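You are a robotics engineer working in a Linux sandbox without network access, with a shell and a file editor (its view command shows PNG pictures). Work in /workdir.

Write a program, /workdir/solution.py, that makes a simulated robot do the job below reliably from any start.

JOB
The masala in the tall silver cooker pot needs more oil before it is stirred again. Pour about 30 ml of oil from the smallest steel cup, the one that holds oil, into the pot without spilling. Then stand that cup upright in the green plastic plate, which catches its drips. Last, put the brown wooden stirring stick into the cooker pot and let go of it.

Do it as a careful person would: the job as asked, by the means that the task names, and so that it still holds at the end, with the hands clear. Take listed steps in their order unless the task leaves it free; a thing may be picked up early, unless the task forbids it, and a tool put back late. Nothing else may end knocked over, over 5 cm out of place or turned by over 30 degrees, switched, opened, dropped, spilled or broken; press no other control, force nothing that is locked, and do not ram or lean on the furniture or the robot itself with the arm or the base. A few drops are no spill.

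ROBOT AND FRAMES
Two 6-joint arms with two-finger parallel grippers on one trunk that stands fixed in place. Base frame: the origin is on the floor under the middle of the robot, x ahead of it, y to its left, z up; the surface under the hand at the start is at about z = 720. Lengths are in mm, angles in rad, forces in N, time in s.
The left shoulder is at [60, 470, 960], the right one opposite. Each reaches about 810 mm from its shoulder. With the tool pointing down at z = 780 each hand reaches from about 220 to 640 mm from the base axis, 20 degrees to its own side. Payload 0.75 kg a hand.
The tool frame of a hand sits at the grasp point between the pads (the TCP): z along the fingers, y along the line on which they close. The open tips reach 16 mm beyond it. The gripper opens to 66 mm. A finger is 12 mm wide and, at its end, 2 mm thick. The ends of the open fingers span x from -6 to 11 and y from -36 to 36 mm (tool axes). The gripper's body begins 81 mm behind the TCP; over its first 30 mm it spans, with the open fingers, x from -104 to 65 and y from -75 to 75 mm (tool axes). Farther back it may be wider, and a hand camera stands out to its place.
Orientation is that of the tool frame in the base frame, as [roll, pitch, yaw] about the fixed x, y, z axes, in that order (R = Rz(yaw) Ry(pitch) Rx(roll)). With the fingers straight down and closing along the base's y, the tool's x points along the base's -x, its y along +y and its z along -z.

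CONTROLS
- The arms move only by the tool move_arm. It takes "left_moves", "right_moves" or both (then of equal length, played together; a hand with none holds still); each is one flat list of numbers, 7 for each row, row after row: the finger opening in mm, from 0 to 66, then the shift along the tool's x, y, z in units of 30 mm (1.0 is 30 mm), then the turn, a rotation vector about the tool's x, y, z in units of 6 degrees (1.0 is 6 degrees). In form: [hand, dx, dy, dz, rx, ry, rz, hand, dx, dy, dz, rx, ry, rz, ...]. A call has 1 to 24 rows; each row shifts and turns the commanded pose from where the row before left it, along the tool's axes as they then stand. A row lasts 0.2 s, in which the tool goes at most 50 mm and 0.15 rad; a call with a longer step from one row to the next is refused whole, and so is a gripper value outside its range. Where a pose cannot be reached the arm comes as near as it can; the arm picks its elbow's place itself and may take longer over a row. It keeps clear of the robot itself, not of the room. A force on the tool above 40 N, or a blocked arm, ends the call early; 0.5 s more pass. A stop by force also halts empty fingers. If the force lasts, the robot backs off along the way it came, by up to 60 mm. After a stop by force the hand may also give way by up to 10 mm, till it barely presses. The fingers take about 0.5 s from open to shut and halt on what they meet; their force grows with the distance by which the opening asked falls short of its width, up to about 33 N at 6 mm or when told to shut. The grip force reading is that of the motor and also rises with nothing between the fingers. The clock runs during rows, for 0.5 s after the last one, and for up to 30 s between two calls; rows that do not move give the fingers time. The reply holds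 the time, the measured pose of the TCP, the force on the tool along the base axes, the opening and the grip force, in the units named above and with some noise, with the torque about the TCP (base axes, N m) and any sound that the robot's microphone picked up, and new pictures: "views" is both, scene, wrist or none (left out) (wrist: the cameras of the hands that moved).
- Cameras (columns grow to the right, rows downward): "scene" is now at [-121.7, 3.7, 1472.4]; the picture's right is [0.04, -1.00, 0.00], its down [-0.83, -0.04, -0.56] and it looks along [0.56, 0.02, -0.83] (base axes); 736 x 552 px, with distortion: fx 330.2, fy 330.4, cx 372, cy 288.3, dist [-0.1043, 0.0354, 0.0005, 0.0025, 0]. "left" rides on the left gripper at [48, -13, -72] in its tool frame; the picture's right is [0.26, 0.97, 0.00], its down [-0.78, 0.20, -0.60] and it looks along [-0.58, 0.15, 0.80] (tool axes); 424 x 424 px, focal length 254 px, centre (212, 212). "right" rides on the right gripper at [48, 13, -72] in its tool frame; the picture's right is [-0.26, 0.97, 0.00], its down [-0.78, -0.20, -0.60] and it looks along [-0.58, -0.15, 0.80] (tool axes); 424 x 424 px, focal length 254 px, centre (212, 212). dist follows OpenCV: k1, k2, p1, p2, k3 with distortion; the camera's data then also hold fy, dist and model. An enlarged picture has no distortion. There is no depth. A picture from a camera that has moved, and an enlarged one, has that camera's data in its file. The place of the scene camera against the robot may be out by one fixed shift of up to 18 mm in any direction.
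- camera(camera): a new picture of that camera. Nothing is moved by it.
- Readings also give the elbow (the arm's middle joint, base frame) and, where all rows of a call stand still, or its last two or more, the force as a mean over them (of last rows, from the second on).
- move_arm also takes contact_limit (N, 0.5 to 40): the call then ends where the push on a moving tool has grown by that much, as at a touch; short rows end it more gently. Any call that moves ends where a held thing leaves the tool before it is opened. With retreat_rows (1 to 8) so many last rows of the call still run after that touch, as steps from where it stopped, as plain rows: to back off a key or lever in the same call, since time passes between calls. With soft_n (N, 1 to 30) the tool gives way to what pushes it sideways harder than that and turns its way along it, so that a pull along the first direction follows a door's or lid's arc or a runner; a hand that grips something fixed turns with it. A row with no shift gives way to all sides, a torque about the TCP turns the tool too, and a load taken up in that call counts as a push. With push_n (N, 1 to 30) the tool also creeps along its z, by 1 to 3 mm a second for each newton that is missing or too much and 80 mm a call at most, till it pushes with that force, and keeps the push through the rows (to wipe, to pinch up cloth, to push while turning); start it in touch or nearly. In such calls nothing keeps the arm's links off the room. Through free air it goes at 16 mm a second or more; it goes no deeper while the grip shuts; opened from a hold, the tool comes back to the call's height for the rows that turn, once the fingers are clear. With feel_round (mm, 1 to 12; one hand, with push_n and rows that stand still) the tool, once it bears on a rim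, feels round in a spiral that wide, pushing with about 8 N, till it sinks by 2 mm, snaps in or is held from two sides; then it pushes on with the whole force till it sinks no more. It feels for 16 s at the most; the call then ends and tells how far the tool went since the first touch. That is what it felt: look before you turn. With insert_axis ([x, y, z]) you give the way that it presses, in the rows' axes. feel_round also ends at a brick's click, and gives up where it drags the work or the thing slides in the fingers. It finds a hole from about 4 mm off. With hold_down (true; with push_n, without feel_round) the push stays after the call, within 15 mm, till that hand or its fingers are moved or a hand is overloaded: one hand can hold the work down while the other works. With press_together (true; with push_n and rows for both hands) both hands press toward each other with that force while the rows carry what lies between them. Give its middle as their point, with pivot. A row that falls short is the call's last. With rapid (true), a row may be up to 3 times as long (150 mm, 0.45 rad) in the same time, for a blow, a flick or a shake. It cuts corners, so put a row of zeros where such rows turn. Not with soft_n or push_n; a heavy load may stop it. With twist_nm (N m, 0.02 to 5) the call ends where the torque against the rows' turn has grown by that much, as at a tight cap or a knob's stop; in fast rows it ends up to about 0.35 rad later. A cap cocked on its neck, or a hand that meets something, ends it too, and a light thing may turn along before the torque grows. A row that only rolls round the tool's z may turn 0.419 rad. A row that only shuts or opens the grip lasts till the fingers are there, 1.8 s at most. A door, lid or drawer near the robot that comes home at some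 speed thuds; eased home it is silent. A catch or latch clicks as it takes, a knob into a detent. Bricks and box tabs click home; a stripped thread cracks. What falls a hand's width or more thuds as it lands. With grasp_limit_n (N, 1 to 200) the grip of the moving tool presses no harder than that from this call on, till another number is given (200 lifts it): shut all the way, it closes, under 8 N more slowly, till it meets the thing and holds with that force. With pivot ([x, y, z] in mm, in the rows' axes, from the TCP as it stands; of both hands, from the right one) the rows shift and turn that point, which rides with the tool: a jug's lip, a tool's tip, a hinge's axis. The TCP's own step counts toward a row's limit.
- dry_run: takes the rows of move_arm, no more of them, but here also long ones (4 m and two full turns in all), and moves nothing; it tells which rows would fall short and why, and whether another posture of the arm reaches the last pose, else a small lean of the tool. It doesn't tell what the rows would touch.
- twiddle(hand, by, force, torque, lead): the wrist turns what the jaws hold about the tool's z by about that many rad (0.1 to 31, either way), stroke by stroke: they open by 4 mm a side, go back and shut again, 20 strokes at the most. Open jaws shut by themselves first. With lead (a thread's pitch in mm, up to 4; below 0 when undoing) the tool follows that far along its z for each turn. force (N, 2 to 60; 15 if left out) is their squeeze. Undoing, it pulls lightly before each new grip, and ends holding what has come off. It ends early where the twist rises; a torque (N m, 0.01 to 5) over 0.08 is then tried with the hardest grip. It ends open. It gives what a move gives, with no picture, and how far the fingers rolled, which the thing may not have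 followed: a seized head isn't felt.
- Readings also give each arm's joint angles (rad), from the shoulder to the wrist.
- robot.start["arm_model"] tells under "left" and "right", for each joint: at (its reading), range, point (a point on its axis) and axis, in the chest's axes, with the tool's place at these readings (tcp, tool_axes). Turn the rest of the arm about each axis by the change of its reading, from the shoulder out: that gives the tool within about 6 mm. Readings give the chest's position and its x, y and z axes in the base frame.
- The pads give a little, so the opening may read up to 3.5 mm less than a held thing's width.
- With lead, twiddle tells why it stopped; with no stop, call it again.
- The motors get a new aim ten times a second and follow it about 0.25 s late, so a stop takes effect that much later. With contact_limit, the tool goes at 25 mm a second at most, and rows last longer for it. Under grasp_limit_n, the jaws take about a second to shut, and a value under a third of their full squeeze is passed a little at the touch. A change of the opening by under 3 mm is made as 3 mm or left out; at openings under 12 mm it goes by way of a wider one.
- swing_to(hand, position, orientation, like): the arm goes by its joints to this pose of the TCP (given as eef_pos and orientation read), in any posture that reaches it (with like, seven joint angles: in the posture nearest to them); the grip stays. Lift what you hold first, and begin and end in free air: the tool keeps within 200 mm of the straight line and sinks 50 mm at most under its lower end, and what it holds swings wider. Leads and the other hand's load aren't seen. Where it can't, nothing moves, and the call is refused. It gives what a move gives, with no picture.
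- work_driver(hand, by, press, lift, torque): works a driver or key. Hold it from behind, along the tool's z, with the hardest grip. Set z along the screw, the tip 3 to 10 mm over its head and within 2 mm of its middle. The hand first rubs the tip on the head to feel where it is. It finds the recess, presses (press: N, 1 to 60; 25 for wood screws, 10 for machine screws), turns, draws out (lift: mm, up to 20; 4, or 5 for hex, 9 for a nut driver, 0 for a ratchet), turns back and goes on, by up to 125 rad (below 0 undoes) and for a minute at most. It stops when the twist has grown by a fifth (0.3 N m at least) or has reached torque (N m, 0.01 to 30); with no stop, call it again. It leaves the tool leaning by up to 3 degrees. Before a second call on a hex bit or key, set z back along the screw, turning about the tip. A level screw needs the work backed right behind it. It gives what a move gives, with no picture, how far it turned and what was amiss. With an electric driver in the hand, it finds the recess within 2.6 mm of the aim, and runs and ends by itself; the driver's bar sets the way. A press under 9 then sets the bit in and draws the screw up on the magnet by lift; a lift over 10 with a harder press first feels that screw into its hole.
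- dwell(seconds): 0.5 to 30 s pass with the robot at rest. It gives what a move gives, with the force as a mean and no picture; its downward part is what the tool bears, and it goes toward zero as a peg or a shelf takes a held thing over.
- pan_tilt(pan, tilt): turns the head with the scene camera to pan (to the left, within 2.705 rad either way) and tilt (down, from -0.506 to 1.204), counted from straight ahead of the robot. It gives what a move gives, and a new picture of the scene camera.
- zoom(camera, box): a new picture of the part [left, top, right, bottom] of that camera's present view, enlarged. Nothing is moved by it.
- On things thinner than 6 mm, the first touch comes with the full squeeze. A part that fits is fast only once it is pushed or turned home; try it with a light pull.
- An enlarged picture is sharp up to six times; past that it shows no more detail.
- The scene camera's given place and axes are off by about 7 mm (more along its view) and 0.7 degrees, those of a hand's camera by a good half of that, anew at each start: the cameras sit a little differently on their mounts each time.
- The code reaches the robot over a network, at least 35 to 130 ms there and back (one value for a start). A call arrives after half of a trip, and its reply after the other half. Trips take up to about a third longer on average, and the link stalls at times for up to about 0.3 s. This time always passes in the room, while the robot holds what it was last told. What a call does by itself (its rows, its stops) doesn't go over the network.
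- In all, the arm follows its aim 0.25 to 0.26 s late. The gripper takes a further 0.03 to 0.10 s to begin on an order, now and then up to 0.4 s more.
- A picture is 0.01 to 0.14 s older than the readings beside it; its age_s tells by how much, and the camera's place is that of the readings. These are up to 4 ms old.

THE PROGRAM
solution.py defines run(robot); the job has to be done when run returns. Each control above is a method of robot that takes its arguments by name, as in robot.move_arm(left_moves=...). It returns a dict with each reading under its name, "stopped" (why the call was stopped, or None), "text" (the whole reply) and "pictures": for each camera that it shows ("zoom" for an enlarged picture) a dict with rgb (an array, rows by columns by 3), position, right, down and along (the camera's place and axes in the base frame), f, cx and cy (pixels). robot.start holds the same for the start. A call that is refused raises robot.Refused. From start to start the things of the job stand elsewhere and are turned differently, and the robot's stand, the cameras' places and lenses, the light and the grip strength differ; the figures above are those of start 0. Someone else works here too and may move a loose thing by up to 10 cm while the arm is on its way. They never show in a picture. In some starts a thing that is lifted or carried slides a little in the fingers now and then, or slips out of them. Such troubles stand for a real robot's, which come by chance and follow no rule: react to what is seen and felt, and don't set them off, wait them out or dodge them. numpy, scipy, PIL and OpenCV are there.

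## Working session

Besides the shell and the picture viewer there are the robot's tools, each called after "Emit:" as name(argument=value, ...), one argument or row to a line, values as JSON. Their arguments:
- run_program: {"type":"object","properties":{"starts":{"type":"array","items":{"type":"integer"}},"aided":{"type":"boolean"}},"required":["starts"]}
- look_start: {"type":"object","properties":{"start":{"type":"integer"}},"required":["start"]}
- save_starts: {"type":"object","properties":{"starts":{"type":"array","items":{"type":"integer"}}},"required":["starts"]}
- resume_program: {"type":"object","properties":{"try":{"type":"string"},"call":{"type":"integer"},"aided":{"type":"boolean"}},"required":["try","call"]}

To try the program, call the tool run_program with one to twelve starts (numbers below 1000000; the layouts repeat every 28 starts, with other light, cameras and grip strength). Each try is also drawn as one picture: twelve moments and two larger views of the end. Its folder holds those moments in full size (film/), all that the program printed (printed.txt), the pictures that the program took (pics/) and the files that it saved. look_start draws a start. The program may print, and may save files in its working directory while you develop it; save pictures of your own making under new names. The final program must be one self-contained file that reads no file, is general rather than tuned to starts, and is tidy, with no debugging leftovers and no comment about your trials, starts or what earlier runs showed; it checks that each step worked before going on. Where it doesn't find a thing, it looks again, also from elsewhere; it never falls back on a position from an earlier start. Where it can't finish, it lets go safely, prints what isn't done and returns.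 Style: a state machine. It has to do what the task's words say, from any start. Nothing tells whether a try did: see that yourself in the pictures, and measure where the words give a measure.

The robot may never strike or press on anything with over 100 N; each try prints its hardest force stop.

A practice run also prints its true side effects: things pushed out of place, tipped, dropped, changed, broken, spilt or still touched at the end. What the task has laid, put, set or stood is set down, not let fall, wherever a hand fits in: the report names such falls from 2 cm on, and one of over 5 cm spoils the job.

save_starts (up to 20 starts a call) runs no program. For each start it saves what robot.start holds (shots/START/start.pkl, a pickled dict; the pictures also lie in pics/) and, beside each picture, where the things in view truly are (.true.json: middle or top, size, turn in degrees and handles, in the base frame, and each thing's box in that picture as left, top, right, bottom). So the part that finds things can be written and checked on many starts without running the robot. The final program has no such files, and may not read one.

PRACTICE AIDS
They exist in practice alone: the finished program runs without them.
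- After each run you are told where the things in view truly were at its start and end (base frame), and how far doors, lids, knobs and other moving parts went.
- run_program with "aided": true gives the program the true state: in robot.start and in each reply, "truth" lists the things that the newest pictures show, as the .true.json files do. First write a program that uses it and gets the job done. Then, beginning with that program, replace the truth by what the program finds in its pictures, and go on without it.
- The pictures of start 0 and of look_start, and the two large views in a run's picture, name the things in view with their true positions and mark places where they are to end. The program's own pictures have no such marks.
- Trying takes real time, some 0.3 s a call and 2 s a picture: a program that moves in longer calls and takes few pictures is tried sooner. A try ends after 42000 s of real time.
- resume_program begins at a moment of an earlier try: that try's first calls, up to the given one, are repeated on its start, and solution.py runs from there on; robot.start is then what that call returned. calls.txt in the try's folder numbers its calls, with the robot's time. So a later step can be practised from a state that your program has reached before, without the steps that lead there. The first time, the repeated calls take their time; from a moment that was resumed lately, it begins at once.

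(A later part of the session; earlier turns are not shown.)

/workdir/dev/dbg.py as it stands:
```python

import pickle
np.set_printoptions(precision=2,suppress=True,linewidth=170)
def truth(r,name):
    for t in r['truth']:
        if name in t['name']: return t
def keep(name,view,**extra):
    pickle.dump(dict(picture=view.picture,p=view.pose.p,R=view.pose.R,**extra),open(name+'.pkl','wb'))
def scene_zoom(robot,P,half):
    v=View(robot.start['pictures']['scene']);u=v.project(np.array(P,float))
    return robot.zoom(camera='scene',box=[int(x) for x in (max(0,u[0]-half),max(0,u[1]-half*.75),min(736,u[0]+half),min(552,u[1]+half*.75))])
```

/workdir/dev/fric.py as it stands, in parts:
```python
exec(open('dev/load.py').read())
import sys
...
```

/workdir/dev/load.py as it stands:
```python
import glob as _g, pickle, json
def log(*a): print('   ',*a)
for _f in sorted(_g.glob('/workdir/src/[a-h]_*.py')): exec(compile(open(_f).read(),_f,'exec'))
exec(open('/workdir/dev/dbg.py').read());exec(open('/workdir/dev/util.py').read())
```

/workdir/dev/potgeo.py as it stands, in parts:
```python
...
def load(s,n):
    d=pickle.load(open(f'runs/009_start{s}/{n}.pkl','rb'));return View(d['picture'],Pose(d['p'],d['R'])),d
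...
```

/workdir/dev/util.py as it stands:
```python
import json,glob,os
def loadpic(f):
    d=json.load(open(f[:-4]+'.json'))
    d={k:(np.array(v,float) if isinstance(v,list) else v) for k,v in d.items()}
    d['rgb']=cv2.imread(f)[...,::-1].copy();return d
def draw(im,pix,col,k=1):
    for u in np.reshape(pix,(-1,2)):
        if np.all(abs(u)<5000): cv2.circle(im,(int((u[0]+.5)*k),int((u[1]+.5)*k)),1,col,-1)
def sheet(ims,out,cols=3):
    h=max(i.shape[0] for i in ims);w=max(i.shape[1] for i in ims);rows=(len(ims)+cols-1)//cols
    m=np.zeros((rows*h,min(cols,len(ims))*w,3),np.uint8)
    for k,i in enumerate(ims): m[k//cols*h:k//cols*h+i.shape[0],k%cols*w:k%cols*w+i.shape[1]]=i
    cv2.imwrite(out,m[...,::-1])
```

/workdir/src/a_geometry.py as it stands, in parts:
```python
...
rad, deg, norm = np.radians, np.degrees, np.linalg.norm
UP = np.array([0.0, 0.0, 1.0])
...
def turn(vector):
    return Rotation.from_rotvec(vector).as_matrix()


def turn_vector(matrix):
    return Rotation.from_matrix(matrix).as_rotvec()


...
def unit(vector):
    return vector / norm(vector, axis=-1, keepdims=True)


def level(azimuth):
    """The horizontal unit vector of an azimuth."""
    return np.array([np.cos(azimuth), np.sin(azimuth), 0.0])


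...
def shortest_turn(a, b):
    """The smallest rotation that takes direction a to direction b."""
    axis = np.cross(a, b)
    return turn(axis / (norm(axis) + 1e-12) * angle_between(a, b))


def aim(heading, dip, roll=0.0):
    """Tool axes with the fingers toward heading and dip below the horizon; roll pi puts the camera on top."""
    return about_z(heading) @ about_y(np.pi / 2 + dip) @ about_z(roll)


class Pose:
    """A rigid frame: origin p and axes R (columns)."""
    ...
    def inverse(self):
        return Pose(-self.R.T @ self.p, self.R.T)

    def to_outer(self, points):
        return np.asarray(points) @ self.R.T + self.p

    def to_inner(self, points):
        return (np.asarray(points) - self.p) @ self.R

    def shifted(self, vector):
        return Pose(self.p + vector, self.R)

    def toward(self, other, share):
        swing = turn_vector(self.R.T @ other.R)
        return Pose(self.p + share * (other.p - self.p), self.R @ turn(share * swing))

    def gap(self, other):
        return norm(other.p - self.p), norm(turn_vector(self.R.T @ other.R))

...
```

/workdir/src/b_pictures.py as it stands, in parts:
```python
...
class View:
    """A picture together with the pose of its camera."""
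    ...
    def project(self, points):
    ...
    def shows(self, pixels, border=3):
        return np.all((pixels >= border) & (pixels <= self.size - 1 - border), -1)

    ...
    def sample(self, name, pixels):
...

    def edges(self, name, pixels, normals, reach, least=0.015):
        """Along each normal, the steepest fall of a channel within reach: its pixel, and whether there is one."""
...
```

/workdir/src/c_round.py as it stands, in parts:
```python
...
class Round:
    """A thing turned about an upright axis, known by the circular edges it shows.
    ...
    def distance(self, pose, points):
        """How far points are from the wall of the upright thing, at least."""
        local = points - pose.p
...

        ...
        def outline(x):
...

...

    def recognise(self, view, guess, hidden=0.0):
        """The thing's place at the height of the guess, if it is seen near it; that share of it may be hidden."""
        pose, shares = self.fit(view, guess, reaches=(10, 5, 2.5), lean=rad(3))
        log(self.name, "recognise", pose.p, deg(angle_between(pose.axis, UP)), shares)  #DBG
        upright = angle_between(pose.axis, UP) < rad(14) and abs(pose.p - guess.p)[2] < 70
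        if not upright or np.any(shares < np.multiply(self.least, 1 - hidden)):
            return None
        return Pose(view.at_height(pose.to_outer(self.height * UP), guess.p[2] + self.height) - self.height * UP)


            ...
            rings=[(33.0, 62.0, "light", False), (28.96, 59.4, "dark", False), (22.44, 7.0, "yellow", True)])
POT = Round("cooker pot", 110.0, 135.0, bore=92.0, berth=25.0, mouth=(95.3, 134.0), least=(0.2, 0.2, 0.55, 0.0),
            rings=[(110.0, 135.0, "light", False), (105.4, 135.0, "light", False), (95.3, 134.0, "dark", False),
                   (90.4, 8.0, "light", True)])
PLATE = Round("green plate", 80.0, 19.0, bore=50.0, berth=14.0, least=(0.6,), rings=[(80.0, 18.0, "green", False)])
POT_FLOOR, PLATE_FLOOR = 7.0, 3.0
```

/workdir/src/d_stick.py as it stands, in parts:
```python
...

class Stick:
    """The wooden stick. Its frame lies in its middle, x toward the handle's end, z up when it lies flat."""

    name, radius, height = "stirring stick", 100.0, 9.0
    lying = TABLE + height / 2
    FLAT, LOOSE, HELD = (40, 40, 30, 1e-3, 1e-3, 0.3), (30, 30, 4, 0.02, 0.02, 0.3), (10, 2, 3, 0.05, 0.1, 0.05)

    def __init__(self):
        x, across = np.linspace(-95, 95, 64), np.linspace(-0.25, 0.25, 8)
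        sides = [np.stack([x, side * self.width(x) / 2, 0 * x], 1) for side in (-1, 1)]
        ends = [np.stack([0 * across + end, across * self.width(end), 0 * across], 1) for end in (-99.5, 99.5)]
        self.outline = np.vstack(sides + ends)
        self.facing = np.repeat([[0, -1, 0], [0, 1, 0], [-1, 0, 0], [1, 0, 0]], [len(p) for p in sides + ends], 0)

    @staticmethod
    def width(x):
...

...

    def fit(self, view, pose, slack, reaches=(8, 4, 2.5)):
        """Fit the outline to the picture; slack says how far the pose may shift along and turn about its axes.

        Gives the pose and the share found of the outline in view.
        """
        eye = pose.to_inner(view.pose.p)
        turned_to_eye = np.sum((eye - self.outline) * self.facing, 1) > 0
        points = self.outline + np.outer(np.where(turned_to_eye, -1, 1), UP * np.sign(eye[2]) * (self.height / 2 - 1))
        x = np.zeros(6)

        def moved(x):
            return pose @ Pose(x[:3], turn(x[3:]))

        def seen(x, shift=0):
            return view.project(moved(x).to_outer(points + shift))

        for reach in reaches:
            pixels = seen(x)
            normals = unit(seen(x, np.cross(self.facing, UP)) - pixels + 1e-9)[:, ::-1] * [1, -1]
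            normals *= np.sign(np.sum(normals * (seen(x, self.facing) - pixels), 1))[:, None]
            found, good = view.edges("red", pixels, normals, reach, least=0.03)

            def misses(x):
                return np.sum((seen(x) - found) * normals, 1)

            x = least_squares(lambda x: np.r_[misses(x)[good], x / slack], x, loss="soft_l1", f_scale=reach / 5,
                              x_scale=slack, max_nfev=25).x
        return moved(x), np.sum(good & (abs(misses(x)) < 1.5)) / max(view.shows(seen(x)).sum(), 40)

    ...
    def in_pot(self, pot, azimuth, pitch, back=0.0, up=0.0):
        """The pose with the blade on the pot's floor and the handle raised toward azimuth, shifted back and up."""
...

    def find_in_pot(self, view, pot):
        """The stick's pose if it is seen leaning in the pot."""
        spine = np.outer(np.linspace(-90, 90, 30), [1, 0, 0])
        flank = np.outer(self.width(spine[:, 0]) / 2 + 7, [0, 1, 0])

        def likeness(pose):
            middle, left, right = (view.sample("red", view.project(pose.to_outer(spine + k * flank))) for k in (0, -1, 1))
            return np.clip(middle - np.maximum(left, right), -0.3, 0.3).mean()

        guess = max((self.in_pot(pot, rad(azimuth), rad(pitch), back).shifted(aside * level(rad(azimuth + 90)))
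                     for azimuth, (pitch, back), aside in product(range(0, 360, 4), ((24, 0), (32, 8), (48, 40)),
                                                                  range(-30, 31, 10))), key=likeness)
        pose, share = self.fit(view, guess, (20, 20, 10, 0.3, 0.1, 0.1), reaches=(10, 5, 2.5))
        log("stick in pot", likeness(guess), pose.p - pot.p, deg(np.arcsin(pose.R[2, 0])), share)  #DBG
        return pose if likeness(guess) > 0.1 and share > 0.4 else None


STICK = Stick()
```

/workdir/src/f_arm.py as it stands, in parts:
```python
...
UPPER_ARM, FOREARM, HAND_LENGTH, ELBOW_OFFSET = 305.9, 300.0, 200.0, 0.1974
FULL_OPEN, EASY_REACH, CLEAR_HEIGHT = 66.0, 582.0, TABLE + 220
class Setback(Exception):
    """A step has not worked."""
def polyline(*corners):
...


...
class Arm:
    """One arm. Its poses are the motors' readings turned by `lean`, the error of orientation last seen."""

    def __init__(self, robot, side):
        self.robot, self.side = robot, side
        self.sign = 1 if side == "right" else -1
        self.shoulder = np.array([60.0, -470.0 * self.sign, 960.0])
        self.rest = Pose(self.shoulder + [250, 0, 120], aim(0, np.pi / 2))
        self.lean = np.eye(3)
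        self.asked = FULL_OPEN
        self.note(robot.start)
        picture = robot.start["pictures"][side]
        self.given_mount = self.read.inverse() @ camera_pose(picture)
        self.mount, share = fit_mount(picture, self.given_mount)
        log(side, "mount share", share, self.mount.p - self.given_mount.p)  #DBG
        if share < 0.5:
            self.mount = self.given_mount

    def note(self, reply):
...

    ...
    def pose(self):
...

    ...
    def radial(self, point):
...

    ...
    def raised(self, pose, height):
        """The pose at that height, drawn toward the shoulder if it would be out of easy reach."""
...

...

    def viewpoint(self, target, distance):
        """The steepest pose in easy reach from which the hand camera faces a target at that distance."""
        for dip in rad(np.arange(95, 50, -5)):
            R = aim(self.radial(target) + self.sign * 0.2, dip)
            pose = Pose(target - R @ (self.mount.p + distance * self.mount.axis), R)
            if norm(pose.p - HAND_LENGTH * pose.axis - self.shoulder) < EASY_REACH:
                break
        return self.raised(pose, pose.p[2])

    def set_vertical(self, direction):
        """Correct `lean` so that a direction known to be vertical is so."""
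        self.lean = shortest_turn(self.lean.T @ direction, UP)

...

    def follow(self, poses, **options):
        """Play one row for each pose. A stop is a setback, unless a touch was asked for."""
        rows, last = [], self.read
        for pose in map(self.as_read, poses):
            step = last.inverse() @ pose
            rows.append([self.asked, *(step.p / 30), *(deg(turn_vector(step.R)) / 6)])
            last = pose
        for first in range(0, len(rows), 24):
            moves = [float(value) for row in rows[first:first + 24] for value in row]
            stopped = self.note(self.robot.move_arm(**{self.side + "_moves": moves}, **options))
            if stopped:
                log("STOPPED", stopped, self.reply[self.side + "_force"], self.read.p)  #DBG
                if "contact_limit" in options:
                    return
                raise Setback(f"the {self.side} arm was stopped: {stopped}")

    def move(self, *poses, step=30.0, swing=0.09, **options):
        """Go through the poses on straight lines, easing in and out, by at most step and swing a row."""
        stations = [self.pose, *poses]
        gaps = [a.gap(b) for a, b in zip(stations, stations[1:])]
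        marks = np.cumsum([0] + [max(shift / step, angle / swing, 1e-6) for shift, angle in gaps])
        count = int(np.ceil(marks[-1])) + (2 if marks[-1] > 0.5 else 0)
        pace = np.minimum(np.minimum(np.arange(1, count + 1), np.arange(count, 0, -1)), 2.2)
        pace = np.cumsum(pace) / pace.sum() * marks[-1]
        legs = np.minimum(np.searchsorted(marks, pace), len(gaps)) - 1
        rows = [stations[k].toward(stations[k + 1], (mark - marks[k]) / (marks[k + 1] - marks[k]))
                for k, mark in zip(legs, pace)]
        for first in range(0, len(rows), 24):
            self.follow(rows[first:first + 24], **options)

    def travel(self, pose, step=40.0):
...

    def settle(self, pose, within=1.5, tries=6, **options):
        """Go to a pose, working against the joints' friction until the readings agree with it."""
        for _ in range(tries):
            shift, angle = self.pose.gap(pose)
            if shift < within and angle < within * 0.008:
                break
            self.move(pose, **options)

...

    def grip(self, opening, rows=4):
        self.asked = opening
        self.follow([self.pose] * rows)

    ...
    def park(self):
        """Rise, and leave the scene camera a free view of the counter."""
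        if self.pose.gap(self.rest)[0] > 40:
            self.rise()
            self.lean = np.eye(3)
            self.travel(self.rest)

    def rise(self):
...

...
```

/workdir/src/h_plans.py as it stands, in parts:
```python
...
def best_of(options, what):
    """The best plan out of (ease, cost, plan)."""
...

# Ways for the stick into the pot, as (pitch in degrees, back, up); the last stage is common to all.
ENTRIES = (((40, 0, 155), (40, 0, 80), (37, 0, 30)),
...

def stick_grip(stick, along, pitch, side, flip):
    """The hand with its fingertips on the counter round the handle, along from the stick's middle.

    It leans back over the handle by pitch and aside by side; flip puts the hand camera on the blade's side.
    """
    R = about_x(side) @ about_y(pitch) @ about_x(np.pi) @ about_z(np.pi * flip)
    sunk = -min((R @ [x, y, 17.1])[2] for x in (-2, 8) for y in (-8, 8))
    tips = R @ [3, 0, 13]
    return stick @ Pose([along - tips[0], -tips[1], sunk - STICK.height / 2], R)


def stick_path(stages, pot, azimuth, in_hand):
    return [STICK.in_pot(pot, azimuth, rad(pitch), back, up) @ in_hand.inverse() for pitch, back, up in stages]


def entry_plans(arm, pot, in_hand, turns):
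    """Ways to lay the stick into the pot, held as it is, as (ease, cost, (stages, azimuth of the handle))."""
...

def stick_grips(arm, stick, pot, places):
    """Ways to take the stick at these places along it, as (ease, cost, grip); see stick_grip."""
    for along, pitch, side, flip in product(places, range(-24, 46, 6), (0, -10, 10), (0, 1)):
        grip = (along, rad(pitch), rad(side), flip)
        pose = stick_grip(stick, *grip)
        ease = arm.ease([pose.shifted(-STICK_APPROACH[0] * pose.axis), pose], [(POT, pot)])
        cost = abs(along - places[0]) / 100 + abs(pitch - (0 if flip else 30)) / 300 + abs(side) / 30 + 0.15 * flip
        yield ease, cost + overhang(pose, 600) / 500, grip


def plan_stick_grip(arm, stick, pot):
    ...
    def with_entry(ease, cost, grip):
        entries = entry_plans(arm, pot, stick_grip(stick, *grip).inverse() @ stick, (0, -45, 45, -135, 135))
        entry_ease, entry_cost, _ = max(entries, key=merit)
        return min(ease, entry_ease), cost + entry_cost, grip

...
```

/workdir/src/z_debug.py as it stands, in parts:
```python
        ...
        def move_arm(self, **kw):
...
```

```bash
cd /workdir && cp -r src dev/src_v1 && python3 - <<'E'
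import re
def sub(path, old, new, count=1):
    s=open(path).read()
    assert s.count(old)>=1, (path, old[:60])
    open(path,'w').write(s.replace(old,new,count))
def cut(path, start, end, new):
    s=open(path).read();a=s.index(start);b=s.index(end,a) if end else len(s)
    open(path,'w').write(s[:a]+new+s[b:])

# pot
cut('src/c_round.py','POT = Round(','PLATE = Round','''POT = Round("cooker pot", 112.0, 135.0, bore=93.0, berth=25.0, mouth=(97.2, 134.0), least=(0.2, 0.2, 0.55, 0.0),
            rings=[(112.0, 135.0, "light", False), (107.5, 135.0, "light", False), (97.2, 134.0, "dark", False),
                   (92.2, 8.0, "light", True)])
''')

# stick
p='src/d_stick.py'
sub(p,'''    FLAT, LOOSE, HELD = (40, 40, 30, 1e-3, 1e-3, 0.3), (30, 30, 4, 0.02, 0.02, 0.3), (10, 2, 3, 0.05, 0.1, 0.05)
''','''    FLAT, LOOSE, HELD = (40, 40, 30, 1e-3, 1e-3, 0.3), (30, 30, 4, 0.01, 0.02, 0.3), (10, 0.3, 0.3, 1e-3, 0.1, 0.004)
''')
cut(p,'    def fit(self, view, pose, slack','    def recognise','''    def silhouette(self, eye):
        """The outline's points, moved round the rounded edges to where they are seen from the eye."""
        grazing = unit(np.cross(np.cross(self.facing, UP), eye - self.outline))
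        grazing *= np.sign(np.sum(grazing * self.facing, 1))[:, None]
        return self.outline + 4.0 * (grazing - self.facing), grazing

    def fit(self, view, pose, slack, reaches=(8, 4, 2.5), along=0.0, free=True):
        """Fit the outline, where it is free, to the picture. Gives the pose and the share found of what is in view.

        slack says how far the pose may shift along its axes and turn about them at a place along the stick.
        """
        points, _ = self.silhouette(pose.to_inner(view.pose.p))
        x = np.zeros(6)

        def moved(x):
            return pose @ Pose(x[:3] + [along, 0, 0], turn(x[3:])) @ Pose([-along, 0, 0])

        def seen(x, shift=0):
            return view.project(moved(x).to_outer(points + shift))

        for reach in reaches:
            points, outside = self.silhouette(moved(x).to_inner(view.pose.p))
            pixels = seen(x)
            normals = unit(seen(x, np.cross(self.facing, UP)) - pixels + 1e-9)[:, ::-1] * [1, -1]
            normals *= np.sign(np.sum(normals * (seen(x, outside) - pixels), 1))[:, None]
            found, good = view.edges("red", pixels, normals, reach, least=0.03)
            good &= free

            def misses(x):
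                return np.sum((seen(x) - found) * normals, 1)

            x = least_squares(lambda x: np.r_[misses(x)[good], x / slack], x, loss="soft_l1", f_scale=reach / 5,
                              x_scale=slack, max_nfev=25).x
        return moved(x), np.sum(good & (abs(misses(x)) < 1.5)) / max(np.sum(view.shows(seen(x)) & free), 30)

    def find_in_hand(self, view, taken):
        """Find the stick between the fingers, where it may have slid and swung since it was taken.

        All poses are in the tool frame. Gives the pose and the share found of its outline.
        """
        ends = self.facing[:, 0] != 0

        def free(pose):
            behind_finger = ((self.facing @ pose.R[1]) * view.pose.p[1] > 0.5) & (pose.to_outer(self.outline)[:, 0] < 12)
            return ~behind_finger

        def likeness(pose):
            points, outside = self.silhouette(pose.to_inner(view.pose.p))
            inner, outer = (view.project(pose.to_outer(points + k * outside)) for k in (-1.8, 1.8))
            step = np.clip(view.sample("red", inner) - view.sample("red", outer), -0.3, 0.3)
            shown = free(pose) & view.shows(outer)
            return sum(step[shown & part].sum() / max(np.sum(shown & part), 8) for part in (ends, ~ends))

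        guess = max((swung(taken, rad(angle)) @ Pose([slide, 0, 0])
                     for angle, slide in product(range(-20, 72, 2), range(-26, 16, 2))), key=likeness)
        return self.fit(view, guess, self.HELD, (6, 3), guess.to_inner(FINGERTIPS)[0], free(guess))

''')
sub(p,'''class Stick:
''','''FINGERTIPS = np.array([3.0, 0.0, 13.0])


def swung(in_hand, angle):
    """The stick's pose in the tool frame after its blade has swung down by an angle about the fingertips."""
    return Pose(FINGERTIPS, turn(-angle * in_hand.R[:, 1])) @ Pose(-FINGERTIPS) @ in_hand


class Stick:
''')
cut(p,'    def find_in_pot','STICK = Stick()','''    def is_in_pot(self, view, pot):
        """Whether a band of the stick's colour and length is seen leaning in the pot."""
        spine = np.outer(np.linspace(-90, 90, 30), [1, 0, 0])
        flank = np.outer(self.width(spine[:, 0]) / 2 + 7, [0, 1, 0])

        def likeness(pose):
            middle, left, right = (view.sample("red", view.project(pose.to_outer(spine + k * flank))) for k in (0, -1, 1))
            return np.clip(middle - np.maximum(left, right), -0.3, 0.3).mean()

        best = max(likeness(self.in_pot(pot, rad(azimuth), rad(pitch), back).shifted(aside * level(rad(azimuth + 90))))
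                   for azimuth, (pitch, back), aside in product(range(0, 360, 4), ((24, 0), (32, 8), (48, 40)),
                                                                range(-30, 31, 10)))
        log("stick in pot", float(best))  #DBG
        return best > 0.16


''')
E
cat > dev/held1.py <<'E'
import sys,time
exec(open('dev/load.py').read())
ims=[]
for run,extra in (('011_start4',['163','169','175','181']),('011_start22',['231']),('011_start20',[]),('010_start0',[])):
    fs=sorted(glob.glob(f'runs/{run}/held*.pkl'))
    if run=='011_start20': fs=fs[1:]
    d=pickle.load(open(fs[0],'rb'));hand=Pose(d['hp'],d['hR']);mount=hand.inverse()@Pose(d['p'],d['R'])
    ih=hand.inverse()@Pose(d['sp'],d['sR'])
    ih=Pose(ih.p,shortest_turn(ih.R[:,1],np.array([0,np.sign(ih.R[1,1]),0]))@ih.R)
    along=68;taken=Pose(FINGERTIPS-ih.R@[along,0,1.0],ih.R)
    pics=[pickle.load(open(f,'rb'))['picture'] for f in fs]
    pics[2:2]=[loadpic(f'runs/{run}/pics/{k}_left.png') for k in extra]
    for k,pic in enumerate(pics):
        v=View(pic,mount);t=time.time()
        st,share=STICK.find_in_hand(v,taken)
        print(run,k,round(share,2),st.to_inner(FINGERTIPS),deg(turn_vector(taken.R.T@st.R)),round(time.time()-t,1))
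        im=v.rgb.astype(np.uint8).copy();draw(im,v.project(st.to_outer(STICK.silhouette(st.to_inner(mount.p))[0])),(0,255,0));cv2.putText(im,run+' %d'%k,(4,14),0,.45,(255,0,0))
        if k in (0,4,5,8,10) or (k==2 and run!='011_start4'): ims.append(im)
sheet(ims[:12],'/tmp/h1.png',4)
E
python3 dev/held1.py
```

```text
011_start4 0 1.0 [62.96 -0.01 -1.29] [-0.02  1.91 -1.41] 0.2
011_start4 1 0.99 [63.09 -0.02 -0.95] [-0.02  2.21 -1.19] 0.2
011_start4 2 0.98 [64.39  0.02 -0.69] [-0.   -0.52 -0.78] 0.2
011_start4 3 0.97 [64.39  0.02 -0.66] [-0.   -0.51 -0.77] 0.2
011_start4 4 0.94 [65.51  0.07 -0.67] [ 0.02 -4.96 -0.64] 0.2
011_start4 5 0.93 [67.18 -0.01 -1.39] [  0.06 -12.17  -0.58] 0.2
011_start4 6 0.93 [70.05  0.03 -1.47] [  0.   -16.62  -0.04] 0.2
011_start4 7 0.96 [69.93 -0.03 -1.61] [  0.01 -16.67  -0.05] 0.2
011_start4 8 0.96 [70.27  0.24 -1.39] [  0.   -16.6   -0.01] 0.2
011_start4 9 0.84 [69.56  0.43 -1.09] [ -0.13 -18.57   0.82] 0.2
011_start4 10 0.94 [69.96  0.14 -1.62] [ -0.01 -16.74   0.07] 0.2
011_start22 0 0.99 [65.38 -0.01  0.88] [-0.    0.16  0.32] 0.2
011_start22 1 0.99 [65.41 -0.02  0.91] [-0.    0.1   0.33] 0.2
011_start22 2 0.97 [65.34 -0.06  0.95] [-0.    0.11  0.33] 0.2
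011_start20 0 1.04 [72.64 -0.21  0.15] [0.   1.02 0.02] 0.2
011_start20 1 1.04 [72.85 -0.15 -0.25] [0.01 1.76 0.09] 0.2
011_start20 2 0.98 [72.13 -0.17  0.71] [0.01 1.93 0.16] 0.2
011_start20 3 1.0 [72.8  -0.05  0.35] [0.   1.55 0.05] 0.2
011_start20 4 0.98 [72.49 -0.11  0.67] [-0.    1.48  0.07] 0.2
011_start20 5 1.0 [72.14 -0.15  0.72] [0.   1.74 0.17] 0.2
011_start20 6 1.0 [72.19 -0.11  0.68] [-0.    1.49  0.06] 0.2
010_start0 0 1.0 [68.3  -0.01 -1.25] [ 0.02 -0.17  0.27] 0.2
010_start0 1 1.0 [67.68 -0.03 -1.06] [0.04 0.53 0.41] 0.2
010_start0 2 0.94 [65.02 -0.08  0.4 ] [-0.03  2.37  0.54] 0.2
010_start0 3 0.98 [65.74 -0.1   0.65] [0.02 1.09 0.4 ] 0.2
010_start0 4 1.0 [65.69 -0.06  0.5 ] [-0.02  1.3   0.42] 0.2
010_start0 5 1.0 [66.46 -0.02  0.26] [-0.03  0.41  0.31] 0.2
010_start0 6 0.98 [65.43 -0.13  0.7 ] [-0.01  0.8   0.54] 0.2
```

View /tmp/h1.png

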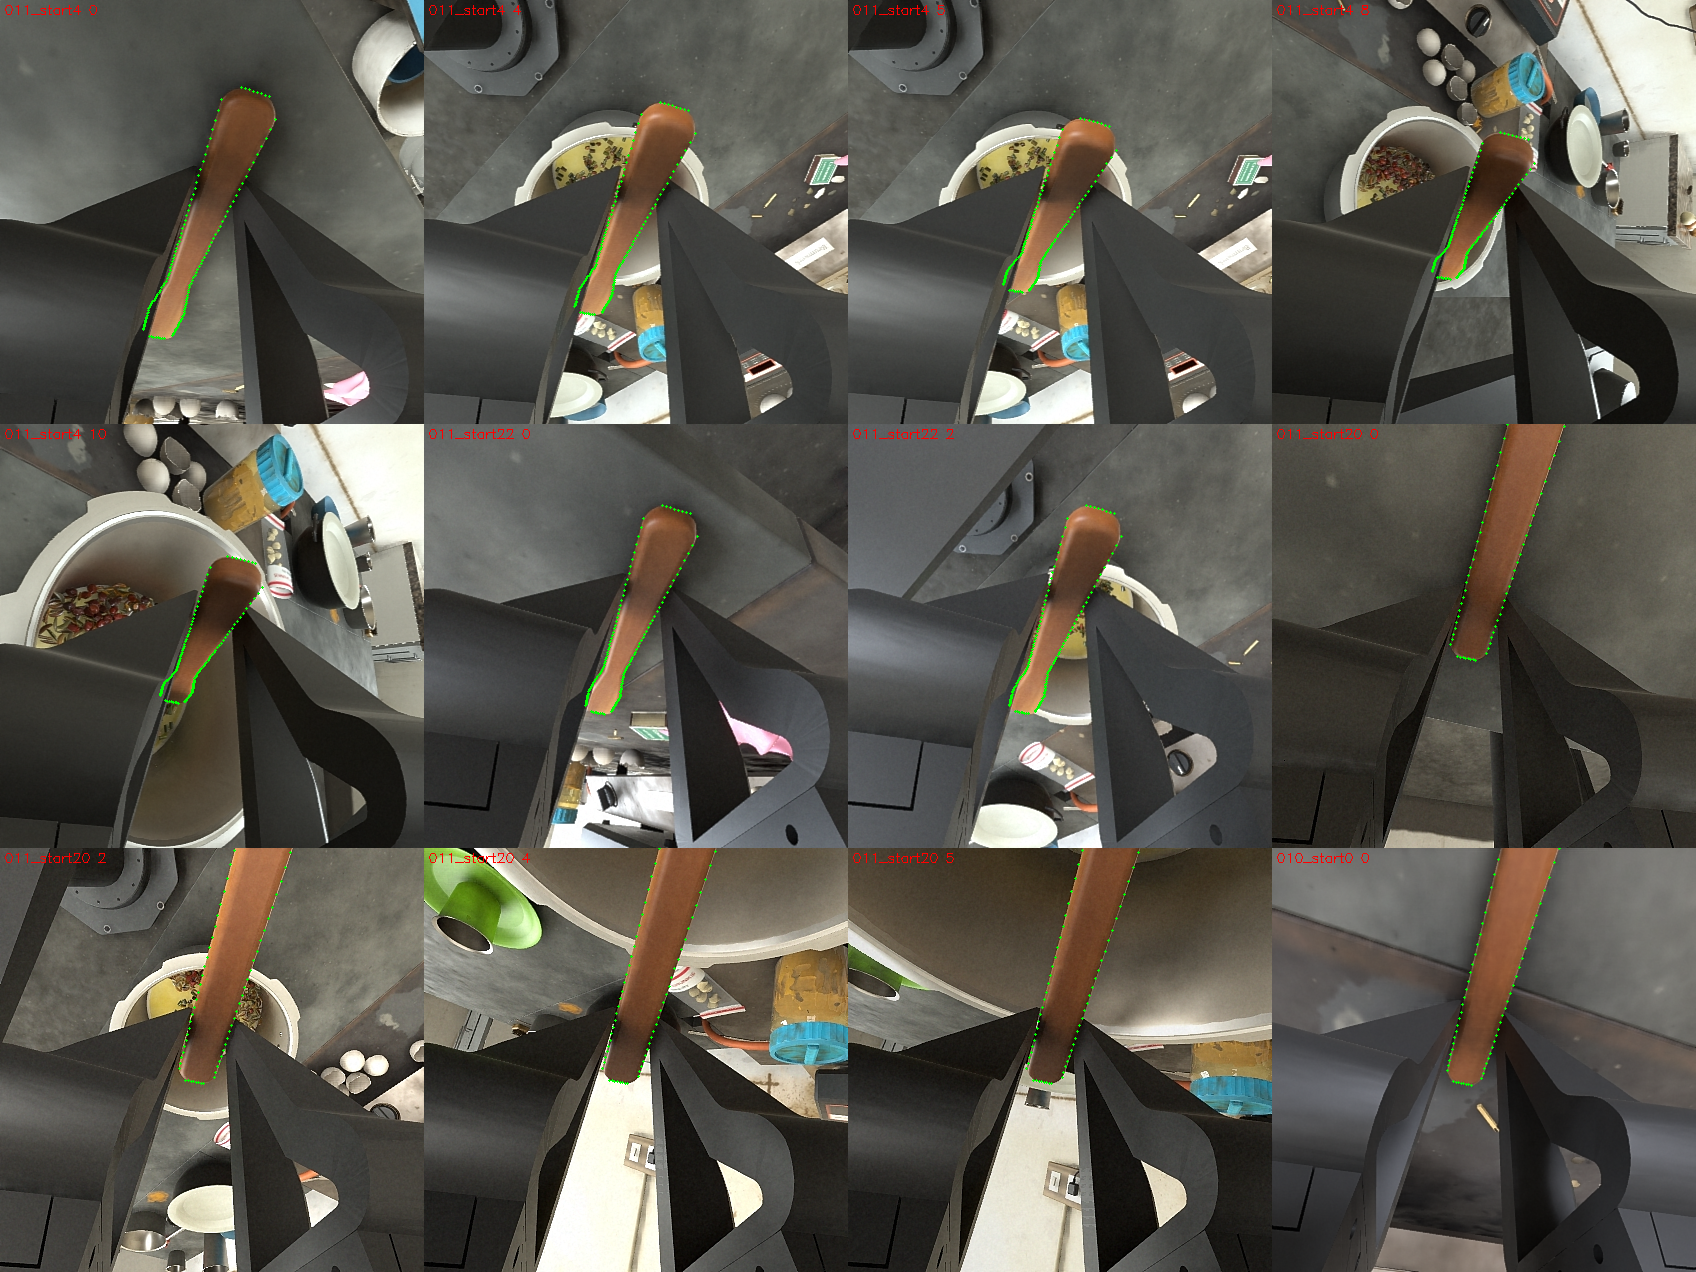

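```bash
cd /workdir && cat > dev/ed.py <<'E'
def sub(path, old, new, count=1):
    s=open(path).read()
    assert s.count(old)>=1, (path, old[:60])
    open(path,'w').write(s.replace(old,new,count))
def cut(path, start, end, new):
    s=open(path).read();a=s.index(start);b=s.index(end,a+1) if end else len(s)
    open(path,'w').write(s[:a]+new+s[b:])
E
python3 - <<'E'
exec(open('dev/ed.py').read())
p='src/f_arm.py'
sub(p,'''    """One arm. Its poses are the motors' readings turned by `lean`, the error of orientation last seen."""
''','''    """One arm. Its poses are the motors' readings turned by `lean`, the error of orientation last seen.

    `offset` leads from the places that the scene camera gives to this arm's.
    """
''')
sub(p,"        self.lean = np.eye(3)\n        self.asked","        self.lean, self.offset = np.eye(3), np.zeros(3)\n        self.asked")
cut(p,'    def viewpoint','    def set_vertical','''    def viewpoint(self, target, distance):
        """The steepest pose in easy reach from which the hand camera sees a target that far off, past the fingertips."""
        sight = self.mount.R @ unit(np.array([0, -0.25, 1]))
        for dip in rad(np.arange(95, 50, -5)):
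            R = aim(self.radial(target) + self.sign * 0.2, dip)
            pose = Pose(target - R @ (self.mount.p + distance * sight), R)
            if norm(pose.p - HAND_LENGTH * pose.axis - self.shoulder) < EASY_REACH:
                break
        return self.raised(pose, pose.p[2])

''')
cut(p,'    def follow','    def move','''    def follow(self, poses):
        """Play one row for each pose."""
        rows, last = [], self.read
        for pose in map(self.as_read, poses):
            step = last.inverse() @ pose
            rows += [self.asked, *(step.p / 30), *(deg(turn_vector(step.R)) / 6)]
            last = pose
        for first in range(0, len(rows), 24 * 7):
            stopped = self.note(self.robot.move_arm(**{self.side + "_moves": list(map(float, rows[first:first + 24 * 7]))}))
            if stopped:
                log("STOPPED", stopped, self.reply[self.side + "_force"], self.read.p)  #DBG
                raise Setback(f"the {self.side} arm was stopped: {stopped}")

''')
sub(p,"def move(self, *poses, step=30.0, swing=0.09, **options):","def move(self, *poses, step=30.0, swing=0.09):")
sub(p,'''        rows = [stations[k].toward(stations[k + 1], (mark - marks[k]) / (marks[k + 1] - marks[k]))
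                for k, mark in zip(legs, pace)]
        for first in range(0, len(rows), 24):
            self.follow(rows[first:first + 24], **options)
''','''        self.follow([stations[k].toward(stations[k + 1], (mark - marks[k]) / (marks[k + 1] - marks[k]))
                     for k, mark in zip(legs, pace)])
''')
cut(p,'    def settle','    def grip','''    def settle(self, pose, within, axes=np.eye(3), **speed):
        """Go to a pose, and make up for the joints' friction along those axes where the miss is not within bounds."""
        for _ in range(5):
            shift, angle = self.pose.gap(pose)
            miss = (pose.p - self.pose.p) @ axes
            miss[abs(miss) < within] = 0
            if shift > 12 or angle > rad(2):
                self.move(pose, **speed)
            elif miss.any():
                self.move(self.pose.shifted(axes @ miss), **speed)
            else:
                return

    def touch_down(self, pose, depth):
        """Sink along the vertical through a pose, by at most depth, until the hand stays behind its command.

        It may stay farther behind at first, while the joints stick.
        """
        lowest, stride, allowed = self.pose.p[2] - depth, 5.0, 32.0
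        while self.pose.p[2] > lowest:
            here = self.pose
            aside = (pose.p - here.p) * [1, 1, 0]
            self.move(here.shifted((aside if norm(aside) > 5 else 0) - stride * UP), step=3)
            sunk = here.p[2] - self.pose.p[2]
            allowed = 7.0 if sunk > 0.6 * stride else allowed - stride + sunk
            log("touch", self.pose.p, sunk, self.reply[self.side + "_force"])  #DBG
            if allowed < 0:
                self.move(self.pose.shifted(stride * UP), step=3)
                return
        raise Setback(f"the {self.side} hand has met nothing on its way down")

''')
sub(p,"            self.rise()\n            self.lean = np.eye(3)\n","            self.rise()\n")

p='src/h_plans.py'
cut(p,'# Ways for the stick into the pot','def stick_grip(','''# Ways for the stick into the pot and poses to leave it in, as (pitch in degrees, back, up).
ENTRIES = (((40, 0, 155), (40, 0, 80), (37, 0, 30)),
           ((55, 0, 150), (50, 0, 70), (42, 0, 25)),
           ((8, 50, 160), (36, 30, 75), (38, 0, 45)))
RESTS = ((31, 0, -3), (36, 0, -3))
STICK_APPROACH = (110, 50, 22)


''')
sub(p,"    tips = R @ [3, 0, 13]\n","    tips = R @ FINGERTIPS\n")
cut(p,'def stick_path','def stick_grips','''def entry_plans(arm, pot, in_hand, at_rest, turns):
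    """Ways to lay the stick into the pot, as (ease, cost, poses of the stick).

    It enters as it is held now; the pot's floor then swings it in the fingers to be held as at_rest.
    """
    handle_forward = in_hand.R[0, 0] < 0
    for (rank, entry), (grade, rest), offset in product(enumerate(ENTRIES), enumerate(RESTS), turns):
        azimuth = arm.radial(pot.p) + rad(offset) + (0 if handle_forward else np.pi)
        poses = [STICK.in_pot(pot, azimuth, rad(pitch), back, up) for pitch, back, up in (*entry, rest)]
        path = [pose @ in_hand.inverse() for pose in poses[:-1]] + [poses[-1] @ at_rest.inverse()]
        ends = np.array([pose.to_outer(polyline([-100, 0, 0], [100, 0, 0])) for pose in poses[:-1]])
        ease = min(arm.ease(path, [(POT, pot)]), POT.distance(pot, ends).min() / 8)
        yield ease, rank / 20 + grade / 3 + abs(offset) / 200, poses


def plan_entry(arm, pot, in_hand, at_rest):
    return best_of(entry_plans(arm, pot, in_hand, at_rest, range(-165, 166, 15)), "lay the stick into the pot")


''')
sub(p,'''        entries = entry_plans(arm, pot, stick_grip(stick, *grip).inverse() @ stick, (0, -45, 45, -135, 135))
        entry_ease, entry_cost, _ = max(entries, key=merit)
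''','''        in_hand = stick_grip(stick, *grip).inverse() @ stick
        entry_ease, entry_cost, _ = max(entry_plans(arm, pot, in_hand, in_hand, (0, -45, 45, -135, 135)), key=merit)
''')
E
cat dev/plan1.py
```

```text
exec(open('dev/load.py').read())
import time
def log(*a): print(' '.join(f'{x:.2f}' if isinstance(x,float) else '' for x in a).strip(),end=' ')
def mk(side):
    a=Arm.__new__(Arm);a.sign=1 if side=='right' else -1;a.shoulder=np.array([60.,-470*a.sign,960]);a.lean=np.eye(3);return a
L,R=mk('left'),mk('right')
q=np.array([.3,.2,1.5,.7,.6,-1.]);print(L.solve(L.pose_at(q)))
for s in range(28):
    d=dict(truth=json.load(open(f'shots/{s}/pics/000_scene.true.json'))['things'])
    P=lambda n:Pose([*truth(d,n)['centre'][:2],720])
    pot,cup,plate=P('cooker'),P('oil cup'),P('green');t=truth(d,'stirring');st=Pose([*t['centre'][:2],724.5],about_z(rad(t['yaw'])))
    print(s,end=' ');t0=time.time()
    def T(f):
        try: return f()
        except Setback as e: print('FAIL',end=' ')
    h=T(lambda:plan_cup_heading(R,cup,[(POT,pot),(PLATE,plate)]));print('cup',h and round(deg(h-R.radial(cup.p))),end=' | ')
    h=T(lambda:plan_cup_heading(R,plate.shifted(3*UP),[(POT,pot),(PLATE,plate)]));print('plate',h and round(deg(h-R.radial(plate.p))),end=' | ')
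    tp=T(lambda:plan_tipping(R,pot,rad(85)));print('tip',tp and (round(deg(tp.lip)),round(deg(tp.heading-R.radial(pot.p))),round(tp.spot[2]),round(norm((tp.spot-pot.p)[:2]))),end=' | ')
    g=T(lambda:plan_stick_grip(L,st,pot))
    if g:
        print('grip',g[0],round(deg(g[1])),round(deg(g[2])),g[3],deg(L.solve(stick_grip(st,*g))[0][3:]).round(),end=' ')
        e=T(lambda:plan_entry(L,pot,stick_grip(st,*g).inverse()@st));print(e and (e[0][0][0],round((deg(e[1]-L.radial(pot.p))+90)%180-90)),end=' ')
    print('%.1fs'%(time.time()-t0))
```

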